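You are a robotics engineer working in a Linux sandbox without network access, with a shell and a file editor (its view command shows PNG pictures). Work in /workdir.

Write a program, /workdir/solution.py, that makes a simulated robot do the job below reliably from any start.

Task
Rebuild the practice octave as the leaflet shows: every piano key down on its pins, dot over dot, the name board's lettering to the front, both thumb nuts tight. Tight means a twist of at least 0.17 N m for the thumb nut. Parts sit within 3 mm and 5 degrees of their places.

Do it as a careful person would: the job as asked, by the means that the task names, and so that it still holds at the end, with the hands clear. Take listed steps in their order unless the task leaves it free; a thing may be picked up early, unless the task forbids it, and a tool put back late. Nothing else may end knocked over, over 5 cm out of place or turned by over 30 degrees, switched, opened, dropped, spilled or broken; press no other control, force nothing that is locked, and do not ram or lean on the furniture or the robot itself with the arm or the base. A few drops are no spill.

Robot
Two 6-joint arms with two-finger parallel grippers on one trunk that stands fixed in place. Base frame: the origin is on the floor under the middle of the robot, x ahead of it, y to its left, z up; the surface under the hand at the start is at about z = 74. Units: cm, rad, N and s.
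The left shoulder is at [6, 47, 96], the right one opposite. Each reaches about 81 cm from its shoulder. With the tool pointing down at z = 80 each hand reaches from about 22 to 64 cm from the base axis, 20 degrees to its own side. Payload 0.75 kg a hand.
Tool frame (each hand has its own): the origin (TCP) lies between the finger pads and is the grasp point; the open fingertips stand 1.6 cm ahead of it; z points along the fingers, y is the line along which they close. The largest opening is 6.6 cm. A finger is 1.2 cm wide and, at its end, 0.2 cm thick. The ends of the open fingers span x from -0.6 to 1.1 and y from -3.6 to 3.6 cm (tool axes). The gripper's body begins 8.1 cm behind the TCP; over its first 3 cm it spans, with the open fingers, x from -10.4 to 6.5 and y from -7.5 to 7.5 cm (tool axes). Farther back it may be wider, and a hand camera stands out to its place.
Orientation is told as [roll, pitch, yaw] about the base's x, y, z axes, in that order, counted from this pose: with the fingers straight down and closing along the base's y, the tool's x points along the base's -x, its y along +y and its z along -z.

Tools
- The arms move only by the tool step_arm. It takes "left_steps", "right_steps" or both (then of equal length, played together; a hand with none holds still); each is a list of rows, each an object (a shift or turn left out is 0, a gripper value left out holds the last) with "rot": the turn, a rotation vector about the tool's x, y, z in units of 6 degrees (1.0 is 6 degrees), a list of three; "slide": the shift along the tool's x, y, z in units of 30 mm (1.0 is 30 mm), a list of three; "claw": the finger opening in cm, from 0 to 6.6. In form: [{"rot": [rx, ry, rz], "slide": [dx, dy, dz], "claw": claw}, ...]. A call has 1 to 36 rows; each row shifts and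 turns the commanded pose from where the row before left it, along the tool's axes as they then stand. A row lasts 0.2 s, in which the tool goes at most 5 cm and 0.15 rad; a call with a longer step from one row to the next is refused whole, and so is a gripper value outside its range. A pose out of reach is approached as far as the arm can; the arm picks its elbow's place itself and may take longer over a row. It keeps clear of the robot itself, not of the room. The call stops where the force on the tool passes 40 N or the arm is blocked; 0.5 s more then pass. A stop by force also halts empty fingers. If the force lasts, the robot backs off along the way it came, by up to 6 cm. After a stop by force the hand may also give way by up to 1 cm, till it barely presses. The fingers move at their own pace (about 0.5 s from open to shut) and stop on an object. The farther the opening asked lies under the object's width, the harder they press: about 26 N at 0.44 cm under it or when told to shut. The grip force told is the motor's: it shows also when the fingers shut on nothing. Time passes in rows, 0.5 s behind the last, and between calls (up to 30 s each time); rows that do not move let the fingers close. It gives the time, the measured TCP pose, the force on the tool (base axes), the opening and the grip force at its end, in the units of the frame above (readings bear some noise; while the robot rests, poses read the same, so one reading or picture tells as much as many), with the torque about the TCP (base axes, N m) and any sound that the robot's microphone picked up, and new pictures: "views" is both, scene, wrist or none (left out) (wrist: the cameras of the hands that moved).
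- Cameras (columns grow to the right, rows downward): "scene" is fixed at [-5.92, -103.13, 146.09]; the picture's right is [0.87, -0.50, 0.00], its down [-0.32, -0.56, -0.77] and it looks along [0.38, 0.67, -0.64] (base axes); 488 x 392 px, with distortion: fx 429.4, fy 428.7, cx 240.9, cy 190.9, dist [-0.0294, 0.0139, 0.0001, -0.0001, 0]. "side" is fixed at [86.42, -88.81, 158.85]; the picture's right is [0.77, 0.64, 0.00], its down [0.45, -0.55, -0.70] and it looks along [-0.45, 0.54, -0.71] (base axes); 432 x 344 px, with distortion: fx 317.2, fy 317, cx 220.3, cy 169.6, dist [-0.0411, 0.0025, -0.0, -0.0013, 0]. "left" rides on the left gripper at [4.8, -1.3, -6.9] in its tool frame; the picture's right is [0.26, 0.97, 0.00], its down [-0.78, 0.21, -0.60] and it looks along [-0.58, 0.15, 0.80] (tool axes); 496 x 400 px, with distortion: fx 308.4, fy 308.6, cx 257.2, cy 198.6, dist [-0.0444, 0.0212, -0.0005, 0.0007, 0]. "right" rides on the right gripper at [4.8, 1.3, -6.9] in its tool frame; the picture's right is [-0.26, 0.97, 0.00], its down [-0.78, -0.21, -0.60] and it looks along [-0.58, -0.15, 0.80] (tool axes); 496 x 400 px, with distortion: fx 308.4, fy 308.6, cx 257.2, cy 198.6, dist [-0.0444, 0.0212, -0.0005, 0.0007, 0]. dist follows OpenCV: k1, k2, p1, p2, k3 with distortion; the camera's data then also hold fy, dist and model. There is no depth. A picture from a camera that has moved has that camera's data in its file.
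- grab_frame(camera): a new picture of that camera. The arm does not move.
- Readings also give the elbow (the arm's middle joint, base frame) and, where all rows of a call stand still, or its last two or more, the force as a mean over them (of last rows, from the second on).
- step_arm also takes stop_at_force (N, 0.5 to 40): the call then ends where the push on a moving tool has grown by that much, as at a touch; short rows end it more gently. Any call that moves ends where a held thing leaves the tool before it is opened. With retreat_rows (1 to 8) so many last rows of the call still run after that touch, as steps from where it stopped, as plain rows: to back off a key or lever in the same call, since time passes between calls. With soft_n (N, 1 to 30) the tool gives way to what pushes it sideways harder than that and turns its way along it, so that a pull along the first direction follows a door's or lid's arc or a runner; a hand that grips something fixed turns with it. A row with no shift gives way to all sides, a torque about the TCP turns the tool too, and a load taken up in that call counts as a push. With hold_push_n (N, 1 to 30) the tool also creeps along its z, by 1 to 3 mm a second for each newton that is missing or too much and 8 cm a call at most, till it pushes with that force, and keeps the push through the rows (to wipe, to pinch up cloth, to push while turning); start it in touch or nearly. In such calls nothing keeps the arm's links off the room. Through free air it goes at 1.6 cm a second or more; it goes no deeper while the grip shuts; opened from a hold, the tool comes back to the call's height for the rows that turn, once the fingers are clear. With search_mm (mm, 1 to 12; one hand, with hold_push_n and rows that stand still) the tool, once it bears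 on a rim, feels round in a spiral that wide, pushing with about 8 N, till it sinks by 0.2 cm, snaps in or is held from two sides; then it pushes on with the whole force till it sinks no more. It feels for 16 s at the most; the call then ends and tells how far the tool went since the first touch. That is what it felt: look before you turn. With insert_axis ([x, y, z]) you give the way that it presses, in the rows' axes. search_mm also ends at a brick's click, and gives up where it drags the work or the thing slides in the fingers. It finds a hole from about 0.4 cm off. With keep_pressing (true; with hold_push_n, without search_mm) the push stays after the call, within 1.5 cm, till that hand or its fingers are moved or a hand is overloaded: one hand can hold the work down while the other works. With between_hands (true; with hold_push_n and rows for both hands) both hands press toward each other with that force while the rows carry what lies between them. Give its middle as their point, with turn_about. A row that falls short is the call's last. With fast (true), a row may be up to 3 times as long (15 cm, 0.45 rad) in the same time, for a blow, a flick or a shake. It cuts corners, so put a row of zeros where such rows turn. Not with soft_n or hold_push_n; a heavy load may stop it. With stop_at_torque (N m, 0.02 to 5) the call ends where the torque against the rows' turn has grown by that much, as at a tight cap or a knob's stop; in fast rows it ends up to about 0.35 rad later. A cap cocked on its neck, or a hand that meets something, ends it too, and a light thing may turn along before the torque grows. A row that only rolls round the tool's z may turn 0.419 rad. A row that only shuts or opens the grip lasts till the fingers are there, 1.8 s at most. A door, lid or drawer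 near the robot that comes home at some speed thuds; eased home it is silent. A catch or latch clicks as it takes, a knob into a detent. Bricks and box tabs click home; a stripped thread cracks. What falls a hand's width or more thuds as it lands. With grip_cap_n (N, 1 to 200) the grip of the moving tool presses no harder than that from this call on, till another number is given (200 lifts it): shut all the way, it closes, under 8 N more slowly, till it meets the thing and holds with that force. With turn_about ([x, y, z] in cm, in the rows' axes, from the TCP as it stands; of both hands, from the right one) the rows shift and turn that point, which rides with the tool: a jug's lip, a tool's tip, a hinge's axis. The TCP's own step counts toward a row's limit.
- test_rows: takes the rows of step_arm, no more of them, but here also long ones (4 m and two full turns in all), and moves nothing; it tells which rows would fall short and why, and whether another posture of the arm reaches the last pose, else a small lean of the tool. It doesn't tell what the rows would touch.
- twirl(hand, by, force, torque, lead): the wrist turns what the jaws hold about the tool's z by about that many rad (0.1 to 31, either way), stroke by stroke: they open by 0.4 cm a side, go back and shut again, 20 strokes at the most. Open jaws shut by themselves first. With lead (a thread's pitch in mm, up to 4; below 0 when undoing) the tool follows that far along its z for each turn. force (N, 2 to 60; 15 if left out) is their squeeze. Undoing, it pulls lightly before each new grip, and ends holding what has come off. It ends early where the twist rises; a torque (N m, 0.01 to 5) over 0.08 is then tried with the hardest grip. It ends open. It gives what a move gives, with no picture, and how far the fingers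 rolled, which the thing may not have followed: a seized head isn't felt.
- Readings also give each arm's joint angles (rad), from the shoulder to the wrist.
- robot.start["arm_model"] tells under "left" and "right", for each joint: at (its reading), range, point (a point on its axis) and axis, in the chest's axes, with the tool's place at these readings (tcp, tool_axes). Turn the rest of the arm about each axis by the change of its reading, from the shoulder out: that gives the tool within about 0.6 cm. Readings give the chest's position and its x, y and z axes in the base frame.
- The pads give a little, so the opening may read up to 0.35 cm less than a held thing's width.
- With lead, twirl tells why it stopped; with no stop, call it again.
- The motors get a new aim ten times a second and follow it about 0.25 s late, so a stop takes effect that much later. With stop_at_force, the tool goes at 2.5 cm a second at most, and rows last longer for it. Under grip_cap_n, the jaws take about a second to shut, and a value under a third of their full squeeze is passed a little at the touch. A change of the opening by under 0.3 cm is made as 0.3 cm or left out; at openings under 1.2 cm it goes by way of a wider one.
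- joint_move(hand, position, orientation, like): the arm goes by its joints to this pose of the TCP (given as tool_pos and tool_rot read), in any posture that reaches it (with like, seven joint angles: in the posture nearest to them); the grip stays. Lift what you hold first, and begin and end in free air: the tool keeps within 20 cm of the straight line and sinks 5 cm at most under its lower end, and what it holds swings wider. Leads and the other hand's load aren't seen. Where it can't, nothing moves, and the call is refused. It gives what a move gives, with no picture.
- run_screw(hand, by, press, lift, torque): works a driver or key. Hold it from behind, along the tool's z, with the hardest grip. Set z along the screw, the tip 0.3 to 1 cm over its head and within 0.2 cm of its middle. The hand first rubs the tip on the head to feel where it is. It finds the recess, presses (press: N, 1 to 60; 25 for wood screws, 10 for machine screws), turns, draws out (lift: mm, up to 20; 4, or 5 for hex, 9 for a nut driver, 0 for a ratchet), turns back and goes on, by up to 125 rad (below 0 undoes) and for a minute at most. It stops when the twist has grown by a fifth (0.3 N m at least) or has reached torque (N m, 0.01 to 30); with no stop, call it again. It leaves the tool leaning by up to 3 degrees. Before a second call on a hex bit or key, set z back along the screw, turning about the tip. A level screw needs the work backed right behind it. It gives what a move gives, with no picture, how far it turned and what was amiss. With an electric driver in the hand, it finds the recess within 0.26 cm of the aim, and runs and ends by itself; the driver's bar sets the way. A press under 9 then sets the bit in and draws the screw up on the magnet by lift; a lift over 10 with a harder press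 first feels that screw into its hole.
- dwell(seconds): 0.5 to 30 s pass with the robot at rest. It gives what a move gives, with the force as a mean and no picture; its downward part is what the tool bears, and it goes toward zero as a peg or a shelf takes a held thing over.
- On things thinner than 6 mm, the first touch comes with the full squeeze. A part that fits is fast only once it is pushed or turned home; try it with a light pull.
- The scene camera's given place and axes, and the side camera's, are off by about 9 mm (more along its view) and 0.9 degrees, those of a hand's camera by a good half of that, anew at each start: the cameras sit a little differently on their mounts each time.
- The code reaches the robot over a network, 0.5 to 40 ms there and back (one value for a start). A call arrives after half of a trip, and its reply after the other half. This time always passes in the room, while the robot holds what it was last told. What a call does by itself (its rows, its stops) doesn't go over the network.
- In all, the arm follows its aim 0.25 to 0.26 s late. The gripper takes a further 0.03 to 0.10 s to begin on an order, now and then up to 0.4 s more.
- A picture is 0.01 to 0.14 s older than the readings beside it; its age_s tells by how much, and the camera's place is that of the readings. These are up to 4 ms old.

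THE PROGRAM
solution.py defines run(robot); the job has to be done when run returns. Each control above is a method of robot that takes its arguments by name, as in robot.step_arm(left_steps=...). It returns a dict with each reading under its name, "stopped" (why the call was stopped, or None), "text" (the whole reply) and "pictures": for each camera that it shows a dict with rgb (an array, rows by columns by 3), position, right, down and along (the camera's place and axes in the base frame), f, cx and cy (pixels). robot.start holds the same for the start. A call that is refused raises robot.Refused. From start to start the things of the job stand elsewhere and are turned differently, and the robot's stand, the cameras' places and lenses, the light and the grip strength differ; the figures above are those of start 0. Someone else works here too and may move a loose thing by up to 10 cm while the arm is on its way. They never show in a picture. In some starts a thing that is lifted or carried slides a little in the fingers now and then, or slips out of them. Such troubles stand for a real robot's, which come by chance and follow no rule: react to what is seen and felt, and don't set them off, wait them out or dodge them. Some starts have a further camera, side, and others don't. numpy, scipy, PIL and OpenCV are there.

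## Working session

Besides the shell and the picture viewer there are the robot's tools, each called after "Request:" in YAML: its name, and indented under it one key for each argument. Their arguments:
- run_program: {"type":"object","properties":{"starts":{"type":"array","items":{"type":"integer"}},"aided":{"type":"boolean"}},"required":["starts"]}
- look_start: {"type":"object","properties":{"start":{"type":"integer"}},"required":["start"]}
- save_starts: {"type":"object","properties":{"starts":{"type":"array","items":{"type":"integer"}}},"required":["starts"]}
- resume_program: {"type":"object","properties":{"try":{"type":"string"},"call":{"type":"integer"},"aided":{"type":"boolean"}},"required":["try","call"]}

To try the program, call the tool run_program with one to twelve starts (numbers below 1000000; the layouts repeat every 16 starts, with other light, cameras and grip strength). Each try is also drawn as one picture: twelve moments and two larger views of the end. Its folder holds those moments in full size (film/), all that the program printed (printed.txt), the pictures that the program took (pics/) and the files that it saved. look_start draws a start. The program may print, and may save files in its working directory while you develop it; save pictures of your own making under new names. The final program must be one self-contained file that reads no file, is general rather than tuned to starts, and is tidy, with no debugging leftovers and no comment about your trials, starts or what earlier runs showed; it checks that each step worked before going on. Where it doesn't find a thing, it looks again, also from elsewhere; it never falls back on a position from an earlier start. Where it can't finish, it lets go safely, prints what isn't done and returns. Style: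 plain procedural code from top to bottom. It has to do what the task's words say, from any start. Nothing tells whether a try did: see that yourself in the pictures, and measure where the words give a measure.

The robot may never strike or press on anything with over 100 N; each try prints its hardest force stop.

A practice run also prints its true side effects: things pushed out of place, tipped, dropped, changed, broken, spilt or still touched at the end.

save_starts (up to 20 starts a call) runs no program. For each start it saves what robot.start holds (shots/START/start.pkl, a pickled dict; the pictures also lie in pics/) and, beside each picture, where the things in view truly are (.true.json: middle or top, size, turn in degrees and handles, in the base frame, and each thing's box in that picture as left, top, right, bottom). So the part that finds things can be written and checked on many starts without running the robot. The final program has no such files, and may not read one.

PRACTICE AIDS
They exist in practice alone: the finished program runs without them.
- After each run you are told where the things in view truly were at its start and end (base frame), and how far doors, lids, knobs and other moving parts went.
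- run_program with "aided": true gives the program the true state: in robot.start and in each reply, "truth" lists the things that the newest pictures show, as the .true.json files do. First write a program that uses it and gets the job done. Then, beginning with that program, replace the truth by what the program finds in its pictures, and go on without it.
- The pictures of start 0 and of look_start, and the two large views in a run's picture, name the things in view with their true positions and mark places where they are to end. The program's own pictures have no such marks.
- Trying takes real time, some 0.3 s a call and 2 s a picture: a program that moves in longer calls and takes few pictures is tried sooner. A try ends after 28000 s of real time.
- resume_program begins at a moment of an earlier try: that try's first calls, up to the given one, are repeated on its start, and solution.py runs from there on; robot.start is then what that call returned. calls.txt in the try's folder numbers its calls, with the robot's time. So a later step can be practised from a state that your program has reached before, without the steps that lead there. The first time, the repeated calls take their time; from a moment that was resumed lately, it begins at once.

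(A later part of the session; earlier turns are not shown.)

```bash
cd /workdir && cat src/j_hold.py
```

```text
# ---------------------------------------------------------------- taking, carrying and setting down

TIP = 1.63  # of the fingers, ahead of the TCP
IN_HAND = np.array([0.25, 0.04, 0.15, 0.006, 0.025, 0.006])
BAR_IN_HAND = np.array([0.02, 0.04, 0.04, 0.006, 0.006, 0.006])  # the hand's camera sees little but its long edges
IN_THE_AIR = np.array([0.4, 0.5, 0.5, 0.03, 0.02, 0.02])
NUT_IN_HAND = np.array([0.12, 0.12, 0.15, 0.003, 0.003, 0.001])
NUT_LEAN = 0.66  # as far as a hand can lean either way over the table


def make_hold(part, side, along, yaw, pitch, roll):
    """tool is the tool's pose in the part's frame; at yaw 0 the hand's camera is on the side of the part's front.

    The hand comes from the part's top, turned by so many quarters about its length as side tells.
    The open fingers need a span to pass the part. Once it is lifted, the pads turn it square: laid is the hold after that.
    A nut is held on the wrist's axis, or by a leaning hand with the fingertips beyond its middle, lest it be squeezed out.
    """
    centre, breadth, top = section(part, along)
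    width, height = (top, breadth) if side % 2 else (breadth, top)
    lowest = 0.3 + (width / 2 + 0.45) * abs(np.sin(roll))
    level = max(height - part.depth - 1.5 * abs(roll), lowest) + 0.4 * abs(np.sin(pitch))
    upper, lower = width / 2 * np.cos(roll) + (height - level) * abs(np.sin(roll)), width / 2 / np.cos(roll)
    middle = pose(centre, turn(X * side * np.pi / 2) @ turn(Z * yaw))
    beyond, pad = -0.35 * np.sin(pitch) * (part.kind == "nut"), 0.3 * bool(part.kind != "nut" or pitch)
    tool, laid = (middle @ hand_pose((beyond, 0, level - height / 2), 0, pitch, angle)
                  @ pose((-pad, np.sign(angle) * (upper - lower) / 2, -TIP)) for angle in (roll, 0))
    suits = along in part.grips and not (side or roll or (part.kind in KEYS and yaw))
    suits = suits and abs(pitch) <= (0 if part.kind == "nut" else 0.45)
    return Record(tool=tool, side=side, middle=middle, width=width, depth=height - level, pitch=pitch, roll=roll, suits=suits,
                  span=upper + lower, laid=Record(tool=laid, span=width),
                  cost=0.15 * abs(along - part.grips[0]) + 2 * abs(pitch) + 8 * abs(roll))


@functools.lru_cache
def holds(part, side=0):
    """The ways to hold a part, the best first; some suit its fitting too."""
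    yaws = np.arange(12) * np.pi / 6 if part.kind == "nut" else (0, np.pi)
    pitches = (0, -0.1, 0.15, -0.2, 0.3, -0.3, -0.45, 0.45, -0.6, -0.75, -0.9)
    rolls = (0,) if part.kind == "nut" else (0, *np.outer((0.15, 0.3, 0.45, 0.6, 0.7, 0.8, 0.9), (1, -1)).ravel())
    found = (make_hold(part, side, *way) for way in itertools.product(part.grips + part.spare_grips, yaws, pitches, rolls))
    return sorted((hold for hold in found if hold.depth > 0.35 + hold.width / 2 * abs(np.sin(hold.roll))), key=lambda hold: hold.cost)


def has_room(bench, arm, part, a, hold, play_room, rise, spare=0.15):
    """Whether the hand can come down on the part in the pose a and go up again; fitted keys give way to a finger."""
    tool = a @ hold.tool
    if spare_reach(arm, [tool, shifted(tool, Z * rise)]).min() < spare:
        return False
    points = apply(tool, hand_points(hold.span + play_room))
    body = points[-len(BODY_POINTS):]
    if body[:, 2].min() < TABLE + 1.2 or points[:, 2].min() < TABLE + 0.1:
        return False
    soft = [key for key in bench.parts if key.kind in KEYS and key.base and part.kind == "strip"]
    return (clearance(bench, points, [part, *soft]) > 0.1 and clearance(bench, body, [part]) > 0.9
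            and clearance(bench, points - tool[:3, 2] * 2.5, [part]) > 0.1)


def strain(arm, tools):
    """The cost of poses for which the arm is nearly stretched out, since it is unsteady there."""
    spare = spare_reach(arm, tools)
    return 0.9 * np.maximum(2.2 - spare, 0) + 4 * np.maximum(0.8 - spare, 0)


def fitting_ways(bench, part, spare=0.15):
    """The arms and holds with which the part can be put in its place; place is on the frame."""
    places = [part.place @ flat_pose(0, 0, 0, yaw) for yaw in (0, np.pi)[:1 + (part.kind in ("strip", "rail"))]]
    lowest = Z * (part.drop + 0.5 * (part.kind == "strip"))
    for hold, arm, place in itertools.product([hold for hold in holds(part) if hold.suits], bench.arms, places):
        a = shifted(bench.frame.pose @ place, lowest)
        if has_room(bench, arm, part, a, hold, 0.4, part.entry, spare):
            cost = hold.cost + abs(hold.pitch) + 2 * strain(arm, a @ hold.tool)[0]
            yield Record(arm=arm, hold=hold, cost=cost, place=place, relay=None)


def free_spots(bench, part, passing, breadth):
    """Poses where the part could be set down, and what each costs: on the table or, in passing, on the shelf."""
    outlines = [footprint(thing.form, thing.last_seen, 4.0) if thing.pose is None else footprint(thing.form, thing.pose)
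                for thing in bench.things if thing is not part and not (thing.pose is None and thing.last_seen is None)]
    room = cv2.distanceTransform(uncovered(bench.worktop, outlines), cv2.DIST_L2, 5) * CELL
    yaws = np.arange(12) * np.pi / 6
    spots = np.array([flat_pose(x, y, TABLE, yaw) for x in range(24, 57, 3) for y in range(-75, 58, 3) for yaw in yaws])
    spine = spots[:, None, :2, 3] + spots[:, None, :2, 0] * np.linspace(part.form.low[0], part.form.high[0], 11)[:, None]
    free = room[cells_at(spine)].min(1).clip(0, 8) - breadth / 2
    shelf = [flat_pose(SHELF_EDGE - 5 - abs(np.cos(yaw)) * part.form.high[0], 0, SHELF, yaw) for yaw in yaws[[2, 3, 4, 8, 9, 10]]]
    shelf = [a for a in shelf if clearance(bench, apply(a, part_points(part)), [part, bench.platform]) > 2 and passing]
    shelf_cost = 0.3 if part.kind in KEYS else 4.0
    return np.reshape([*spots[free > 1.3], *shelf], (-1, 4, 4)), np.r_[0.1 + 1.8 / free[free > 1.3] ** 2, [shelf_cost] * len(shelf)]


def relay_plan(bench, part, picks, passing):
    """The cheapest way to set the part down so that it can be taken anew for its fitting."""
    fits = sorted(fitting_ways(bench, part), key=lambda way: way.cost)[:10]
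    spots, costs = free_spots(bench, part, passing, part.width)
    if not len(spots):
        return None
    distances = [np.linalg.norm(spots[:, :2, 3] - a[:2, 3], axis=1) for a in (part.pose, bench.frame.pose @ part.place)]
    costs = costs + 0.005 * sum(distances) + 0.05 * (1 - spots[:, :2, 0] @ part.pose[:2, 0])
    by_pick, by_fit = (np.float32([np.where(spare_reach(way.arm, shifted(spots @ way.hold.laid.tool, Z * 3)) > 1.5, way.cost, np.inf)
                                   for way in ways]).reshape(-1, len(spots)) for ways in (picks, fits))
    totals, tested = by_pick[:, None] + by_fit + np.float32(costs), {}
    options = np.flatnonzero(np.isfinite(totals))
    for option in options[np.argsort(totals.flat[options])]:
        i, j, n = np.unravel_index(option, totals.shape)
        for way in (picks[i], fits[j]):
            if (way, n) not in tested:
                tested[way, n] = has_room(bench, way.arm, part, spots[n], way.hold.laid, 1.2, 3, 1.1)
        if tested[picks[i], n] and tested[fits[j], n]:
            return Record(arm=picks[i].arm, hold=picks[i].hold, cost=totals[i, j, n] + 1.0, place=None, relay=spots[n])
    return None


def picking_ways(bench, part, side, play_room):
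    """Some arms and holds with which the part can be taken by that side."""
    picks, ways = [], holds(part, side)
    for arm in bench.arms:
        costs = strain(arm, part.pose @ np.array([hold.tool for hold in ways])) + [hold.cost for hold in ways]
        for cost, hold in sorted(zip(costs, ways), key=lambda item: item[0]):
            if (cost < 20 and sum(pick.arm is arm and pick.hold.pitch == hold.pitch for pick in picks) < 2
                    and has_room(bench, arm, part, part.pose, hold, play_room, 1, -0.5 if part.kind == "cheek" else 0.15)):
                picks.append(Record(arm=arm, hold=hold, cost=cost, place=None, relay=None))
    return picks


def turning_hold(nut, lie, lean, yaw):
    """A hold across the disc of a fallen nut. The hand leans toward the nut's top, and will lean back to set it down."""
    middle = pose(Z * (0.96 if lie < 1.5 else 0.7), turn(X * (lie * np.pi / 2 - lean)) @ turn(Z * yaw))
    return Record(tool=middle @ pose(matrix=DOWN) @ pose((-0.3, 0, 0.4 - TIP)), side=max(lie - (lean + NUT_LEAN) / (np.pi / 2), 0),
                  middle=middle, width=nut.width, span=nut.width, depth=1.5, pitch=lean, roll=0, cost=0)


def turning_plan(bench, nut):
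    """The arm and hold with which a fallen nut can be turned farthest toward upright."""
    level, lie = nut_lie(nut.pose)
    spins, plans = np.arange(12 if lie > 1.85 else 1) * np.pi / 6, []
    for arm, spin, lean, yaw in itertools.product(bench.arms, spins, (NUT_LEAN, 0.55, 0.4, 0.2, 0, -0.3), (np.pi / 2, -np.pi / 2)):
        a, hold = level @ flat_pose(0, 0, 0, spin), turning_hold(nut, lie, lean, yaw)
        if has_room(bench, arm, nut, a, hold, 0.9, 1):
            cost = 5 * hold.side + abs(lean) + 3 * np.exp(-spare_reach(arm, a @ hold.tool)[0] / 4)
            plans.append(Record(arm=arm, hold=hold, cost=cost, place=None, relay=None, pose=a))
    plan = min(plans, key=lambda plan: plan.cost, default=None)
    nut.pose = plan.pose if plan else nut.pose
    return plan


def make_plan(bench, part, relay_only=False):
    """The cheapest arm and hold to take the part with, and where to bring it: to its place or first to a relay."""
    if part.kind == "nut" and part.pose[2, 2] < 0.95:
        return turning_plan(bench, part)
    fits = sorted(fitting_ways(bench, part), key=lambda way: way.cost)
    if not fits:
        raise Setback(f"the hands cannot get at the place of the {part.name}")
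    for side, play_room in itertools.product(sides_up(part), (0.9, 0.45)):
        plans = [Record(**{**vars(fit), "cost": fit.cost + strain(fit.arm, part.pose @ fit.hold.tool)[0]}) for fit in fits[:40]
                 if not (side or relay_only) and has_room(bench, fit.arm, part, part.pose, fit.hold, play_room, 1)]
        if not any(plan.cost < 1.3 for plan in plans):
            picks = picking_ways(bench, part, side, play_room)
            plans += picks if side else filter(None, [relay_plan(bench, part, picks, not relay_only)])
        if plans:
            return min(plans, key=lambda plan: plan.cost)
    return None


def sight(bench, arm, part):
    """Makes sure that a loose part and those round it lie where they are thought to."""
    spreads = {thing: freedom(thing, 0.15, 0.01) for thing in near(bench, part, 12) if thing in loose_parts(bench)}
    spreads[part] = freedom(part, 0.4, 0.03)
    before = {thing: thing.pose for thing in spreads}
    matches = look(bench, arm, spreads, CAMERA_SPREAD * (0.4 if part.kind in BARS else 1))
    note("sight", part.name, arm.side, matches[part].overall, matches[part].share, matches[part].count, gap(before[part], part.pose), bench.shot.slack)
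    for thing in reversed(spreads):
        if absent(matches[thing]) or (thing is part and not matches[part].good):
            thing.pose = before[thing]
            if not thing.unmoved:
                lose(thing)
                raise Setback(f"the {thing.name} is not where it was")


def sight_offered(bench, arm, part, shots):
    """Measures where the other hand truly holds the part out, from a new shot and the earlier ones."""
    giver, probe = part.holder, Record(**{**vars(part), "holder": None})
    others = [thing for thing in bench.things if thing is not part]
    shots.append(snap(bench, arm))
    match = refine(shots, [probe, *others], {probe: IN_THE_AIR}, WIDE[1:], slack=None)[probe]
    note("offered", match.overall, match.share, match.count, gap(part.pose, probe.pose))
    if match.overall < 0.18:
        raise Setback(f"the {part.name} is not where the other hand should hold it")
    giver.trim = probe.pose @ inverse(part.pose) @ giver.trim
    read_arms(bench, bench.reply)


def close_on(bench, arm, part, hold, opening):
    """Goes down on the part from just above it and shuts the fingers."""
    tool = part.pose @ hold.tool
    arrive(bench, arm, tool, 0.16, pace=0.3)
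    set_fingers(bench, arm, 0)
    note("gripped", arm.opening, gap(tool, arm.pose))
    if not hold.width - 0.45 < arm.opening < hold.width + 0.3 + abs(hold.roll):
        set_fingers(bench, arm, opening)
        if not part.holder:
            lose(part)
        raise Setback(f"the grip missed the {part.name}")


def grasp(bench, arm, part, hold, opening):
    """Goes down on the part from just above it and takes it into the hand."""
    close_on(bench, arm, part, hold, opening)
    grip = inverse(arm.pose) @ part.pose
    arm.held, arm.hold, part.holder, part.grip = part, hold, arm, squared(grip, hold)
    part.base, part.done, part.askew, part.unmoved, part.match = None, False, False, False, 0.0
    return grip


def stand_off(arm, tool, distance):
    """The tool's pose drawn back along the fingers; partly upward where the wrist would come too near straight."""
    poses = [drawn_in(arm, shifted(tool @ pose(-Z * (distance - up)), Z * up)) for up in distance * np.array([0, 0.3, 0.6])]
    return next((a for a in poses if spare_reach(arm, a)[0] > 0), poses[0])


def take(bench, arm, part, hold):
    """Looks at the part from close by, grips it and lifts it a little."""
    make_way(bench, arm)
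    travel(bench, arm, stand_off(arm, part.pose @ hold.tool, 7), claw=6.6)
    sight(bench, arm, part)
    opening = hold.span + next((extra for extra in (1.6, 1.2) if has_room(bench, arm, part, part.pose, hold, extra + 0.4, 0, -9)), 0.8)
    arrive(bench, arm, drawn_in(arm, part.pose @ hold.tool @ pose(-Z * (hold.depth + 0.9 + 2 * abs(hold.roll))), 0.1), 0.2, claw=opening)
    sight(bench, arm, part)
    grip = grasp(bench, arm, part, hold, opening)
    lift(bench, arm)
    guesses = [squared(grip, hold, share) for share in (0.5, 0.0) if not flat_in_hand(arm)]
    inspect(bench, arm, guesses + [slid(part.grip, 0, pitch) for pitch in (0.13, -0.13, 0.26, -0.26)])


def take_over(bench, arm, part, hold):
    """Takes the part that the other hand holds out, after looking at it from aside and from close by."""
    giver, shots = part.holder, []
    aside = 4 * np.sign(giver.pose[:3, 2] @ (part.pose @ hold.tool)[:3, 1])
    travel(bench, arm, part.pose @ hold.tool @ pose((0, aside, -7)), claw=6.6)
    sight_offered(bench, arm, part, shots)
    for back, opening in ((6, 6.6), (hold.depth + 1.2, hold.width + 2)):
        arrive(bench, arm, part.pose @ hold.tool @ pose(-Z * back), 0.2, claw=opening)
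        sight_offered(bench, arm, part, shots)
    grasp(bench, arm, part, hold, opening)
    giver.held = None
    set_fingers(bench, giver, giver.opening + 1.6)
    back_off(bench, giver)
    inspect(bench, arm)


def back_off(bench, arm):
    move(bench, arm, drawn_in(arm, arm.pose @ pose(-Z * 5)), pace=0.6)


def flat_in_hand(arm):
    """Whether the opening tells that the pads lie flat on the part."""
    return arm.opening < arm.hold.width + 0.05


def lift(bench, arm):
    """Raises what the hand has gripped; what lies under the shelf's edge is first drawn out along its length."""
    part, steps = arm.held, [Z * 1.5, Z * 5]
    under = SHELF_EDGE + 1.2 - footprint(part.form, part.pose)[:, 0, 0].min()
    if under > 0 and part.pose[2, 3] < SHELF - 1:
        along = part.pose[:3, 0] * [1, 1, 0]
        out = under * (along / along[0] if abs(along[0]) > 0.6 else X)
        rise = Z * np.clip(SHELF_UNDERSIDE - 0.8 - top_of(part), 0.1, 0.7)
        steps = [rise, rise + out, Z * 5 + out]
    move(bench, arm, *(drawn_in(arm, shifted(arm.pose, step), 0.1 + step[2] / 16) for step in steps), pace=0.5)


def slid(grip, along, pitch):
    """The pose of a part in the hand after it has slid and turned between the pads."""
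    return pose((along, 0, 1), turn(Y * pitch)) @ pose(-Z) @ grip


def squared(grip, hold, share=1.0):
    """The pose of a part in the hand once the pads have turned its sides flat against them, or by a share of that."""
    across = (grip @ hold.middle)[:3, 1]
    axis = np.cross(across, Y * np.sign(across[1]))
    grip = pose(Z * TIP, turn(share * axis * np.arcsin(norm(axis)) / max(norm(axis), 1e-9))) @ pose(-Z * TIP) @ grip
    return shifted(grip, -Y * share * (grip @ hold.middle)[1, 3])


def best_grip(bench, shot, part, spread, groups, enough):
    """Fits a held part to a shot from one grip after another, group by group, till it matches well enough."""
    tried = []
    for group in groups:
        for part.grip in group:
            part.pose = part.holder.pose @ part.grip
            matches = refine([shot], bench.things, {part: spread}, MEDIUM)
            match = matches[part]
            score = match.overall * (1 if match.good else 0.6) if shot.arm is part.holder else (match.overall + match.share) / 2
            unproven = match.share < 0.15 and abs(untwist(inverse(groups[0][0]) @ part.grip)[0]) > 0.5
            tried.append((score * (1 if not tried else 0.4 if unproven else 0.8), part.grip, shot.slack, matches))
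        if max(item[0] for item in tried) > enough:
            break
    score, part.grip, shot.slack, matches = max(tried, key=lambda item: item[0])
    trim_by(bench, shot)
    if part.grip is not tried[0][1] or len(tried) > 9: note("GUESSES", len(tried), tried[0][0], score)
    note("inspect" if shot.arm is part.holder else "helper", matches[part].overall, matches[part].share, matches[part].count, matches[bench.frame].overall, matches[bench.frame].count, untwist(inverse(groups[0][0]) @ part.grip), bench.shot.slack)
    return score, matches


def inspect(bench, arm, guesses=()):
    """Measures how the part lies in the hand, starting from how it lay, from these guesses and, if need be, from others.

    The tilt of a bar is left to the other hand's camera, since edges beside it are easily taken for its own.
    """
    part, shot = arm.held, snap(bench, arm)
    before = squared(part.grip, arm.hold, 0.5 * flat_in_hand(arm))
    spread = NUT_IN_HAND if part.kind == "nut" else BAR_IN_HAND if part.kind in BARS else IN_HAND
    slides = () if part.kind in BARS else (0, 0.8, -0.8, 1.6, -1.6)
    others = [slid(before, along, pitch) for along in slides for pitch in (0, 0.15, -0.15, 0.3, -0.3)][1:]
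    part.match, matches = best_grip(bench, shot, part, spread, ([before, *guesses], others), max(0.22, 0.68 * part.match))
    return matches


def let_go(bench, arm, extra):
    part = arm.held
    arm.held = part.holder = None
    set_fingers(bench, arm, arm.opening + extra)


def set_down(bench, arm, plan=None):
    """Sets what the hand holds down where it can be taken well, or else on the nearest spot that is free."""
    part, side = arm.held, arm.hold.side
    rest = resting(part, side)
    lowest = apply(rest @ inverse(part.grip), hand_points(arm.opening + 1.2))[:, 2].min()
    hold = Record(tool=inverse(rest) @ shifted(rest @ inverse(part.grip), Z * np.clip(0.15 - lowest, 0, 1)), span=arm.opening)
    if not (side or plan and has_room(bench, arm, part, plan.relay, hold, 1.2, 3, 0.8)):
        plan = relay_plan(bench, part, [Record(arm=arm, hold=Record(laid=hold), cost=0)], True)
    spots, costs = free_spots(bench, part, not side, arm.opening)
    costs += 0.01 * np.linalg.norm(spots[:, :2, 3] - part.pose[:2, 3], axis=1) + 0.1 * (1 - spots[:, :2, 0] @ part.pose[:2, 0])
    spots = [*([plan.relay] if plan else []), *spots[np.argsort(costs)] @ rest]
    spot = next((spot for spot in spots if has_room(bench, arm, part, spot, hold, 1.2, 3, 0.8)), None)
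    if spot is None:
        raise Setback(f"there is no room for the {part.name}")
    make_way(bench, arm)
    travel(bench, arm, shifted(spot, Z * 3) @ inverse(part.grip))
    inspect(bench, arm)
    for height in (1.5, 0.7, 0.0):
        if bearing(bench, arm) < TOUCH:
            move(bench, arm, shifted(spot, Z * height) @ inverse(part.grip), pace=0.2, free=height > 0)
    note("set down", gap(spot, part.pose), bearing(bench, arm))
    let_go(bench, arm, 1.2)
    if side:
        lose(part)
    else:
        part.pose = flat_pose(*part.pose[:2, 3], spot[2, 3], yaw_of(part.pose))
    back_off(bench, arm)


def meeting(giver, taker):
    """A pose in mid-air for the part that one hand holds, and a hold in which the other can take it by the next side."""
    own, options = inverse(giver.held.grip), []
    for side in (1, 3) if giver.hold.side == 2 else (0,):
        for hold in holds(giver.held, side):
            tips, bodies = (apply(hold.tool, point)[0] - apply(own, point)[0] for point in (Z * TIP, -Z * 9.5))
            if hold.roll or abs(hold.pitch) > 0.35 or abs(tips) < 3.5 or bodies * np.sign(tips) < 6.4:
                continue
            up = -own[:3, 2] - hold.tool[:3, 2]
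            level = pose(matrix=turn(X * np.arctan2(up[1], up[2]))) @ pose(-(own[:3, 3] + hold.tool[:3, 3]) / 2)
            poses = np.array([flat_pose(40, 0, 95, yaw) @ level for yaw in np.arange(24) * np.pi / 12])
            tools = ((giver, poses @ own), (taker, poses @ hold.tool), (taker, poses @ hold.tool @ pose(-Z * 7)))
            ease = np.min([np.minimum(spare_reach(arm, a), -20 * arm.sign * a[:, 1, 2]) for arm, a in tools], axis=0)
            options += [(hold.cost - 0.1 * ease[n], poses[n], hold) for n in np.flatnonzero(ease > 4)]
    if not options:
        raise Setback(f"the hands cannot turn the {giver.held.name} over")
    return min(options, key=lambda option: option[0])[1:]


def set_upright(bench, part):
    """Passes a part that lay on its side or its back from hand to hand till it is upright, and sets it down."""
    while part.holder.hold.side and part.kind != "nut":
        giver, taker = part.holder, other_arm(bench, part.holder)
        a, hold = meeting(giver, taker)
        note("meeting", giver.side, yaw_of(a), hold.side, hold.tool[0, 3], hold.pitch)
        make_way(bench, giver)
        travel(bench, giver, a @ inverse(part.grip))
        inspect(bench, giver)
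        take_over(bench, taker, part, hold)
    set_down(bench, part.holder)
    if part.kind in BARS:
        lose(part)


def hook_pose(arm, behind, away):
    """The tool's pose with the fingertips behind a flat part's far face, leaning no more than the reach requires."""
    hooks = [hand_pose(np.r_[behind[:2], TABLE + 0.6] + away * (1.0 + 1.8 * lean), np.arctan2(away[1], away[0]), -lean)
             @ pose((-0.3, 0, -TIP)) for lean in np.arange(0.1, 0.85, 0.1)]
    return max(hooks, key=lambda hook: min(spare_reach(arm, [hook, shifted(hook, Z * 2.5)]).min(), 2))


def draw_near(bench, part):
    """Hooks the open fingers behind a flat part that lies too far off and draws it nearer; tells whether that could be done."""
    arm, middle = nearest_arm(bench, part.pose[:3, 3]), apply(part.pose, (part.form.low + part.form.high) / 2)
    away = turn(Z * yaw_of(part.pose)) @ Y
    away *= np.sign(away @ (middle - arm.shoulder))
    behind = middle + away * part.width / 2
    hook = hook_pose(arm, behind, away)
    hand = apply(hook, hand_points(6.6))
    moving = np.vstack([apply(part.pose, part_points(part)), hand])
    pulls = [way * next((length for length in range(1, 11) if clearance(bench, moving + way * (length + 1.8), [part]) < 0.6), 11)
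             for way in (turn(Z * angle) @ -away for angle in (0, 0.2, -0.2, 0.4, -0.4))]
    pull = min(pulls, key=lambda pull: pull @ away)
    note("draw near", part.name, arm.side, pull, spare_reach(arm, hook), clearance(bench, hand))
    if (top_of(part) > TABLE + 1.9 or norm(pull) < 1.5 or norm((middle - arm.shoulder)[:2]) < 57
            or spare_reach(arm, hook)[0] < -0.3 or clearance(bench, hand, [part]) < 0.2):
        return False
    make_way(bench, arm)
    travel(bench, arm, drawn_in(arm, shifted(hook, Z * 5 - away * 3)), claw=6.6)
    sight(bench, arm, part)
    arrive(bench, arm, shifted(hook, Z * 2.5), 0.3)
    arrive(bench, arm, hook, 0.2, pace=0.3)
    end = hook_pose(arm, behind + pull - away * 0.8, away)
    move(bench, arm, end, pace=0.2, free=False)
    move(bench, arm, drawn_in(arm, shifted(end, away * 0.7), 0.1), drawn_in(arm, shifted(end, Z * 4 + away * 0.7), 1.5), pace=0.4)
    part.pose = shifted(part.pose, pull)
    lose(part)
    return True


def lay_aside(bench, part, plan):
    """Takes a part out of the way; tells whether the plan allowed that."""
    if plan is None or plan.relay is None:
        return False
    take(bench, plan.arm, part, plan.hold)
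    set_down(bench, plan.arm, plan)
    return True


def obstacles(bench, part, plan):
    """The loose parts that keep the hands from a much better hold on this one than the plan has."""
    def with_only(*kept):
        return Record(**{**vars(bench), "things": [thing for thing in bench.things if thing in kept or thing not in others]})

    others = [other for other in loose_parts(bench) if other is not part]
    picks = [pick for side in sides_up(part) if part.kind != "nut" for pick in picking_ways(with_only(), part, side, 0.9)]
    pick = min(picks, key=lambda pick: pick.cost, default=None)
    if pick is None or (plan and plan.cost < pick.cost + 3.5):
        return []
    return [other for other in others if not has_room(with_only(other), pick.arm, part, part.pose, pick.hold, 0.9, 1, -9)]


def make_room(bench, others):
    """Lays one of these loose parts elsewhere; tells whether that could be done."""
    return any(lay_aside(bench, other, make_plan(bench, other, True)) for other in dict.fromkeys(others) if other in loose_parts(bench))


def in_the_way(bench, shift):
    """The loose parts that the frame would come too near if it were shifted."""
    outline = footprint(bench.frame.form, shifted(bench.frame.pose, shift), 1.2)
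    return [part for part in loose_parts(bench) if cv2.intersectConvexConvex(outline, footprint(part.form, part.pose))[0] > 0]


def within_reach(bench, shift, spare):
    """Whether the hands could get at all open places, with so much reach to spare, if the frame were shifted about so."""
    before = bench.frame.pose
    for error in (-0.4, 0.4) if shift.any() else (0,):
        place_frame(bench, shifted(before, shift + X * error))
        reached = all(next(fitting_ways(bench, part, spare), None) for part in reversed(bench.parts) if not part.base)
        place_frame(bench, before)
        if not reached:
            return False
    return True


def frame_shift(bench):
    """The least shift of the frame with which the hands can get at its places well; it stays near where it stood."""
    back = (bench.home - bench.frame.pose)[:3, 3] * [1, 1, 0]
    shifts = [back + (x, y, 0) for x in np.arange(-3.5, 3.6, 0.5) for y in np.arange(-3, 3.1) if np.hypot(x, y) < 3.7]
    shifts = sorted((shift for shift in shifts if norm(shift) > 0.8), key=lambda shift: norm(shift) + len(in_the_way(bench, shift)))
    for spare in (2.2, 1.5, 0.9, 0.5):
        if within_reach(bench, np.zeros(3), max(spare - 0.8, 0.3)):
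            break
        for shift in shifts:
            if within_reach(bench, shift, spare):
                return shift
    return np.zeros(3)


def clear_way(bench, shift):
    """Lays the parts elsewhere that the frame would run into."""
    before = bench.frame.pose
    for part in in_the_way(bench, shift):
        place_frame(bench, shifted(before, shift))
        plan = make_plan(bench, part, True)
        place_frame(bench, before)
        lay_aside(bench, part, plan)


def shift_frame(bench, shift):
    """Takes the frame by the rail in its middle and draws it along the table."""
    handle = make_part("frame", "handle", bar_solids(18.6, 0.9, KEY_BED - BOARD, "board"))
    handle.pose = bench.frame.pose @ flat_pose(BALANCE_X, 0, BOARD, np.pi / 2)
    ways = ((arm, hold) for hold in holds(handle) for arm in bench.arms if not hold.roll
            and has_room(bench, arm, handle, handle.pose, hold, 1.5, 3, 1.5)
            and spare_reach(arm, shifted(handle.pose, shift) @ hold.tool)[0] > 1.5)
    arm, hold = next(ways, (None, None))
    note("frame shift", shift, arm and arm.side, arm and hold.pitch)
    if arm is None:
        raise Setback("the hands cannot get at the frame")
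    make_way(bench, arm)
    travel(bench, arm, drawn_in(arm, handle.pose @ hold.tool @ pose(-Z * 4)), claw=2.4)
    check_frame(bench, look(bench, arm, {})[bench.frame])
    arrive(bench, arm, handle.pose @ hold.tool @ pose(-Z * 1.5), 0.2)
    close_on(bench, arm, handle, hold, 2.4)
    gripped = arm.pose
    move(bench, arm, shifted(gripped, shift), pace=0.1, free=False)
    short = (shift - (arm.pose - gripped)[:3, 3]) * [1, 1, 0]
    if 0.2 < norm(short) < 1.5:
        move(bench, arm, shifted(gripped, shift + short), pace=0.1, free=False)
    note("dragged", short, gap(gripped, arm.pose), bench.reply[arm.side + "_contact_force"])
    place_frame(bench, shifted(bench.frame.pose, (arm.pose - gripped)[:3, 3] * [1, 1, 0]))
    move(bench, arm, arm.pose, free=False)
    set_fingers(bench, arm, 2.4)
    back_off(bench, arm)
    seek_frame(bench)
```

```bash
cd /workdir && cat src/e_fit.py; ./nt.sh 32 142 0 9999 "SETBACK|checked|==|sought" | tail -50
```

```text
# ---------------------------------------------------------------- fitting cameras and things to pictures

WIDE = ((40, 18), (28, 12), (18, 7), (10, 4), (6, 2), (4, 1))  # pixels: how far to seek edges, and how sure they are
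MEDIUM, FINE = WIDE[2:], WIDE[4:]
OFFSET_SPREAD = np.array([0.025, 0.012, 0.012, 0.05, 0.02, 0.03])
CAMERA_SPREAD = np.array([0.15, 0.15, 0.15, 0.004, 0.004, 0.004])


def lying(a, shift, yaw):
    """The spread of the pose a where it can only slide and turn on a level top."""
    upward = np.arange(3) == np.abs(a[2, :3]).argmax()
    return np.r_[np.where(upward, 1e-3, shift), np.where(upward, yaw, 1e-4)]


def take_shot(bench, arm):
    """The picture of this hand's camera in the last reply."""
    other = other_arm(bench, arm)
    return Record(picture=bench.reply["pictures"][arm.side], arm=arm, joints=arm.joints, opening=arm.opening,
                  fingers=finger_mask(arm.opening), other=(other.opening, other.pose), slack=np.zeros(6))


def camera_pose(shot):
    return tool_poses(shot.arm, shot.joints[None] + shot.arm.offsets)[0] @ shot.arm.mount @ twist(shot.slack)


def masks_in(shot):
    """The fingers of both hands, as shapes and poses in the camera's frame."""
    opening, a = shot.other
    return [(shot.fingers, inverse(shot.arm.mount)), (finger_mask(round(opening, 1)), inverse(camera_pose(shot)) @ a)]


def camera_jacobian(shot):
    """The camera's twist per unit of each joint's offset."""
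    poses = tool_poses(shot.arm, shot.joints + shot.arm.offsets + 1e-4 * np.eye(7, 6, -1)) @ shot.arm.mount
    return np.array([untwist(inverse(poses[0]) @ a) for a in poses[1:]]).T / 1e-4


def in_view(form, a):
    corners = apply(a, list(itertools.product(*zip(form.low, form.high))))
    walls = np.array([[1, 0, 0.9], [-1, 0, 0.9], [0, 1, 0.72], [0, -1, 0.72]])
    return (corners @ walls.T > 0).any(0).all()


def bodies_in(shot, things):
    """Those of the things that may show in a shot, and their shapes and poses in the camera's frame."""
    view = inverse(camera_pose(shot))
    placed = {thing: inverse(shot.arm.mount) @ thing.grip if thing.holder is shot.arm else view @ thing.pose
              for thing in things if thing.pose is not None}
    shown = [thing for thing, a in placed.items() if in_view(thing.form, a)]
    return shown, [(thing.form, placed[thing]) for thing in shown]


def refine(shots, things, spreads, schedule, arms=(), slack=CAMERA_SPREAD):
    """Shifts the cameras, the things named in spreads and the arms' joint offsets till the edges match.

    With no slack the cameras stay as they are, and the other things count only for what they hide.

    Gives for each thing the number of its clear edge points, and the share of them that were found,
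    lengthwise or crosswise, whichever is less. Fitted parts go and count with the frame.
    """
    cameras = [] if slack is None else shots
    unknowns = [*arms, *cameras, *spreads]
    columns = {unknown: np.arange(6) + 6 * n for n, unknown in enumerate(unknowns)}
    firmness = np.concatenate([OFFSET_SPREAD] * len(arms) + [slack] * len(cameras) + list(spreads.values())) ** -2.0
    strayed = np.concatenate([arm.offsets for arm in arms] + [shot.slack for shot in cameras] + [np.zeros(6)] * len(spreads))
    leaders = {thing: thing.base if thing.base in things and thing not in spreads else thing for thing in things}
    for reach, blur in schedule:
        terms = []
        for shot in shots:
            shown, bodies = bodies_in(shot, things)
            sought = [n for n, thing in enumerate(shown) if cameras or thing in spreads]
            if not sought:
                continue
            seen = find_edges(shot.picture, bodies, sought, reach, camera_pose(shot)[2, :3], masks=masks_in(shot))
            focal = shot.picture["f"]
            standing = np.array([thing.holder is not shot.arm for thing in shown])[seen.body, None]
            blocks = {shot: -edge_jacobian(seen.points, seen.across, focal, np.eye(4)) * standing} if cameras else {}
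            if shot.arm in arms:
                blocks[shot.arm] = blocks[shot] @ camera_jacobian(shot)
            for n, thing in enumerate(shown):
                if thing in spreads:
                    moved = np.array([leaders[other] is thing for other in shown])[seen.body, None]
                    blocks[thing] = edge_jacobian(seen.points, seen.across, focal, bodies[n][1]) * moved
            terms.append((seen, shown, bodies, np.hstack(list(blocks.values())), np.concatenate([columns[k] for k in blocks])))
        step = np.zeros(len(firmness))
        for spread in np.geomspace(blur, blur / 2, 5):
            normal, pull = np.diag(firmness), -firmness * (strayed + step)
            for seen, shown, bodies, jacobian, where in terms:
                miss, seen.found = assign(seen, jacobian @ step[where], spread)
                weighted = jacobian.T * seen.found / (4 * spread ** 2 + 1)
                normal[np.ix_(where, where)] += weighted @ jacobian
                pull[where] += weighted @ miss
            step += np.linalg.solve(normal, pull)
        strayed += step
        for arm in arms:
            arm.offsets = strayed[columns[arm]]
        for shot in cameras:
            shot.slack = strayed[columns[shot]]
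        for thing in spreads:
            thing.pose = thing.pose @ twist(step[columns[thing]])
            if thing.holder:
                thing.grip = thing.grip @ twist(step[columns[thing]])
        for thing, leader in leaders.items():
            if leader is not thing:
                thing.pose = leader.pose @ thing.place
    matches = {thing: Record(found=np.zeros(3), sought=np.zeros(3)) for thing in things}
    for seen, shown, bodies, jacobian, where in terms:
        for n, thing in enumerate(shown):
            own = np.array([thing in (other, leaders[other]) for other in shown])[seen.body] & seen.clear & seen.inside
            ways = edge_jacobian(seen.points[own], seen.across[own], 1, bodies[n][1])[:, :3] ** 2
            ways /= ways.sum(1, keepdims=True)
            matches[thing].found += seen.found[own] @ ways
            matches[thing].sought += ways.sum(0)
    for match in matches.values():
        match.share, match.count = (match.found / (match.sought + 1))[:2].min(), match.sought.sum()
        match.overall = match.found.sum() / (match.count + 8)
        match.good = match.overall > 0.18 and ((match.found + 1) / (match.sought + 3))[:2].min() > 0.2
    return matches


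def mount_in(shot):
    """Where the hand's camera sits on the tool, from the fingers' edges in one of its pictures."""
    picture, fingers = shot.picture, shape(finger_solids(shot.opening))
    axes = Rotation.from_matrix(np.array([picture["right"], picture["down"], picture["along"]]).T).as_matrix()
    told = mount = inverse(tool_poses(shot.arm, shot.joints[None])[0]) @ pose(picture["position"], axes)
    firmness = np.diag(0.5 / np.repeat([0.4, 0.01], 3) ** 2)
    for reach, blur in ((45, 20), *WIDE[1:]):
        seen = find_edges(picture, [(fingers, inverse(mount))], [0], reach, axes[2], 4.0)
        useful = seen.outline & seen.inside & (apply(mount, seen.points)[:, 2] > -3.6)
        jacobian = -edge_jacobian(seen.points, seen.across, picture["f"], np.eye(4))
        strayed, step = untwist(inverse(told) @ mount), np.zeros(6)
        for spread in np.geomspace(blur, blur / 2, 8):
            miss, found = assign(seen, jacobian @ step, spread)
            weighted = jacobian.T * found * useful / (4 * max(spread, 0.7) ** 2)
            step += np.linalg.solve(weighted @ jacobian + firmness, weighted @ miss - firmness @ (strayed + step))
        mount = mount @ twist(step)
    return untwist(mount)
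[234] checked 0.56 0.55 277.0 [0.061 0.013 -0.012 -0.002 -0.004 -0.001] [-0.059 0.034] [23.048 -15.19 74. -0. 0. -0.001] [-0.219 -0.104 -0.009 -0.001 0.002 -0.002]
[234] == purple key left 1.52 0 0 True
[250] == purple key right 0.0 0 0 False
[274] checked 0.56 0.55 317.0 [0.041 0.005 0.017 0.002 -0.003 0.] [-0.016 0.05] [23.087 -15.177 74. -0. 0. -0.002] [-0.274 -0.036 -0.002 -0.001 0.005 -0.001]
[274] == pink key right 0.0 0 0 False
[296] checked 0.51 0.48 325.0 [-0.073 -0.014 0.032 0.018 -0.003 0.003] [-0.012 0.077] [23.078 -15.152 74. -0. 0. -0.002] [-0.201 -0.036 -0.039 -0.001 0.002 -0.]
[296] == black key left 1.55 0 0 True
[312] == black key right 0.0 0 0 False
[332] checked 0.6 0.61 132.0 [-0.059 0.064 0.05 0.042 -0.004 -0.008] [0.008 0.093] [23.186 -15.044 74. -0. 0. -0.003] [-0.092 -0.124 0.049 -0.002 0.001 0.001]
[332] == black key left 1.48 0 0 True
[348] == black key right 0.0 0 0 False
[368] checked 0.64 0.66 130.0 [-0.065 0.083 0.037 0.044 -0.005 -0.003] [-0.017 0.092] [23.098 -15.203 74. -0. 0. -0.001] [-0.27 -0.129 -0.029 -0.002 0.004 -0.]
[368] == black key left 1.36 0 0 True
[384] == black key right 0.38 0 0 False
[404] checked 0.46 0.44 83.0 [-0.048 -0.027 0.049 0.002 -0.005 -0.] [-0.009 0.107] [23.07 -15.223 74. -0. 0. -0.] [-0.317 -0.094 -0.042 -0.001 0.005 -0.002]
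[404] == black key right 2.15 0.3 0 True
[419] == black key right 0.0 0 0 False
[438] checked 0.52 0.53 100.0 [-0.026 0.088 -0.001 0.018 -0.007 -0.009] [-0.076 0.073] [23.134 -15.046 74. -0. 0. -0.003] [-0.049 -0.149 0.066 -0.003 0.001 0.002]
[438] == black key right 0.0 0 0 False
[457] checked 0.57 0.58 84.0 [-0.027 -0.005 0.052 -0.002 -0.004 -0.001] [0.014 0.091] [23.057 -15.014 74. -0. 0. -0.004] [0.019 -0.16 -0.015 -0.003 -0.002 -0.002]
[457] == cheek block right 3.04 -0.75 0 True
[472] == cheek block left 0.0 0 0 False
[495] checked 0.47 0.22 125.0 [-0.01 -0.041 -0.044 -0.005 0.007 -0.006] [0. -0.087] [23.124 -15.027 74. -0. 0. -0.003] [-0.069 0.093 -0.209 -0.001 -0.003 -0.002]
[495] == cheek block right 8.35 0 0.8 True
[511] == cheek block right 0.0 0 0 False
[534] checked 0.39 0.39 114.0 [0.001 -0.004 -0.078 0.002 -0.014 0.004] [-0.161 0.004] [22.983 -14.983 74. -0. 0. -0.005] [0.083 -0.124 -0.157 -0. -0.004 -0.005]
[534] == front strip left 7.06 -0.6 0.3 True
[551] == front strip right 0.45 0.15 0 False
[579] checked 0.29 0.25 152.0 [0.04 0.008 0.171 -0.03 -0.012 0.004] [0.522 -0.181] [23.155 -14.989 74. -0. 0. -0.004] [0.005 -0.023 0.003 0. -0.001 -0.001]
[579] SETBACK the front strip is not all the way down
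[579] == front strip right 2.49 0 0 True
[596] == front strip right 0.09 0 0 False
[623] checked 0.28 0.25 152.0 [0.001 -0.01 0.11 -0.026 -0.008 0.004] [0.422 -0.202] [23.167 -14.99 74. -0. 0. -0.003] [0.024 -0.093 0.005 -0.002 -0.001 0.]
[623] SETBACK the front strip is not all the way down
[623] == front strip right 2.64 0 0.15 True
[628] SETBACK the hand met something
[629] == front strip right 2.64 0 -0.15 True
[634] SETBACK the hand met something
[635] == front strip right 2.83 -0.1 -0.15 True
[640] SETBACK the hand met something
[641] == front strip right 2.84 -0.1 0.15 True
[646] SETBACK the hand met something
[647] == front strip right 2.94 0.15 -0.15 True
[652] SETBACK the hand met something
[653] == front strip right 2.94 0.15 0.15 True
[658] SETBACK the hand met something
[659] == front strip right 3.04 0 0.15 True
[664] SETBACK the hand met something
[665] == front strip right 3.04 -0.2 0.15 True
[670] SETBACK the hand met something
```

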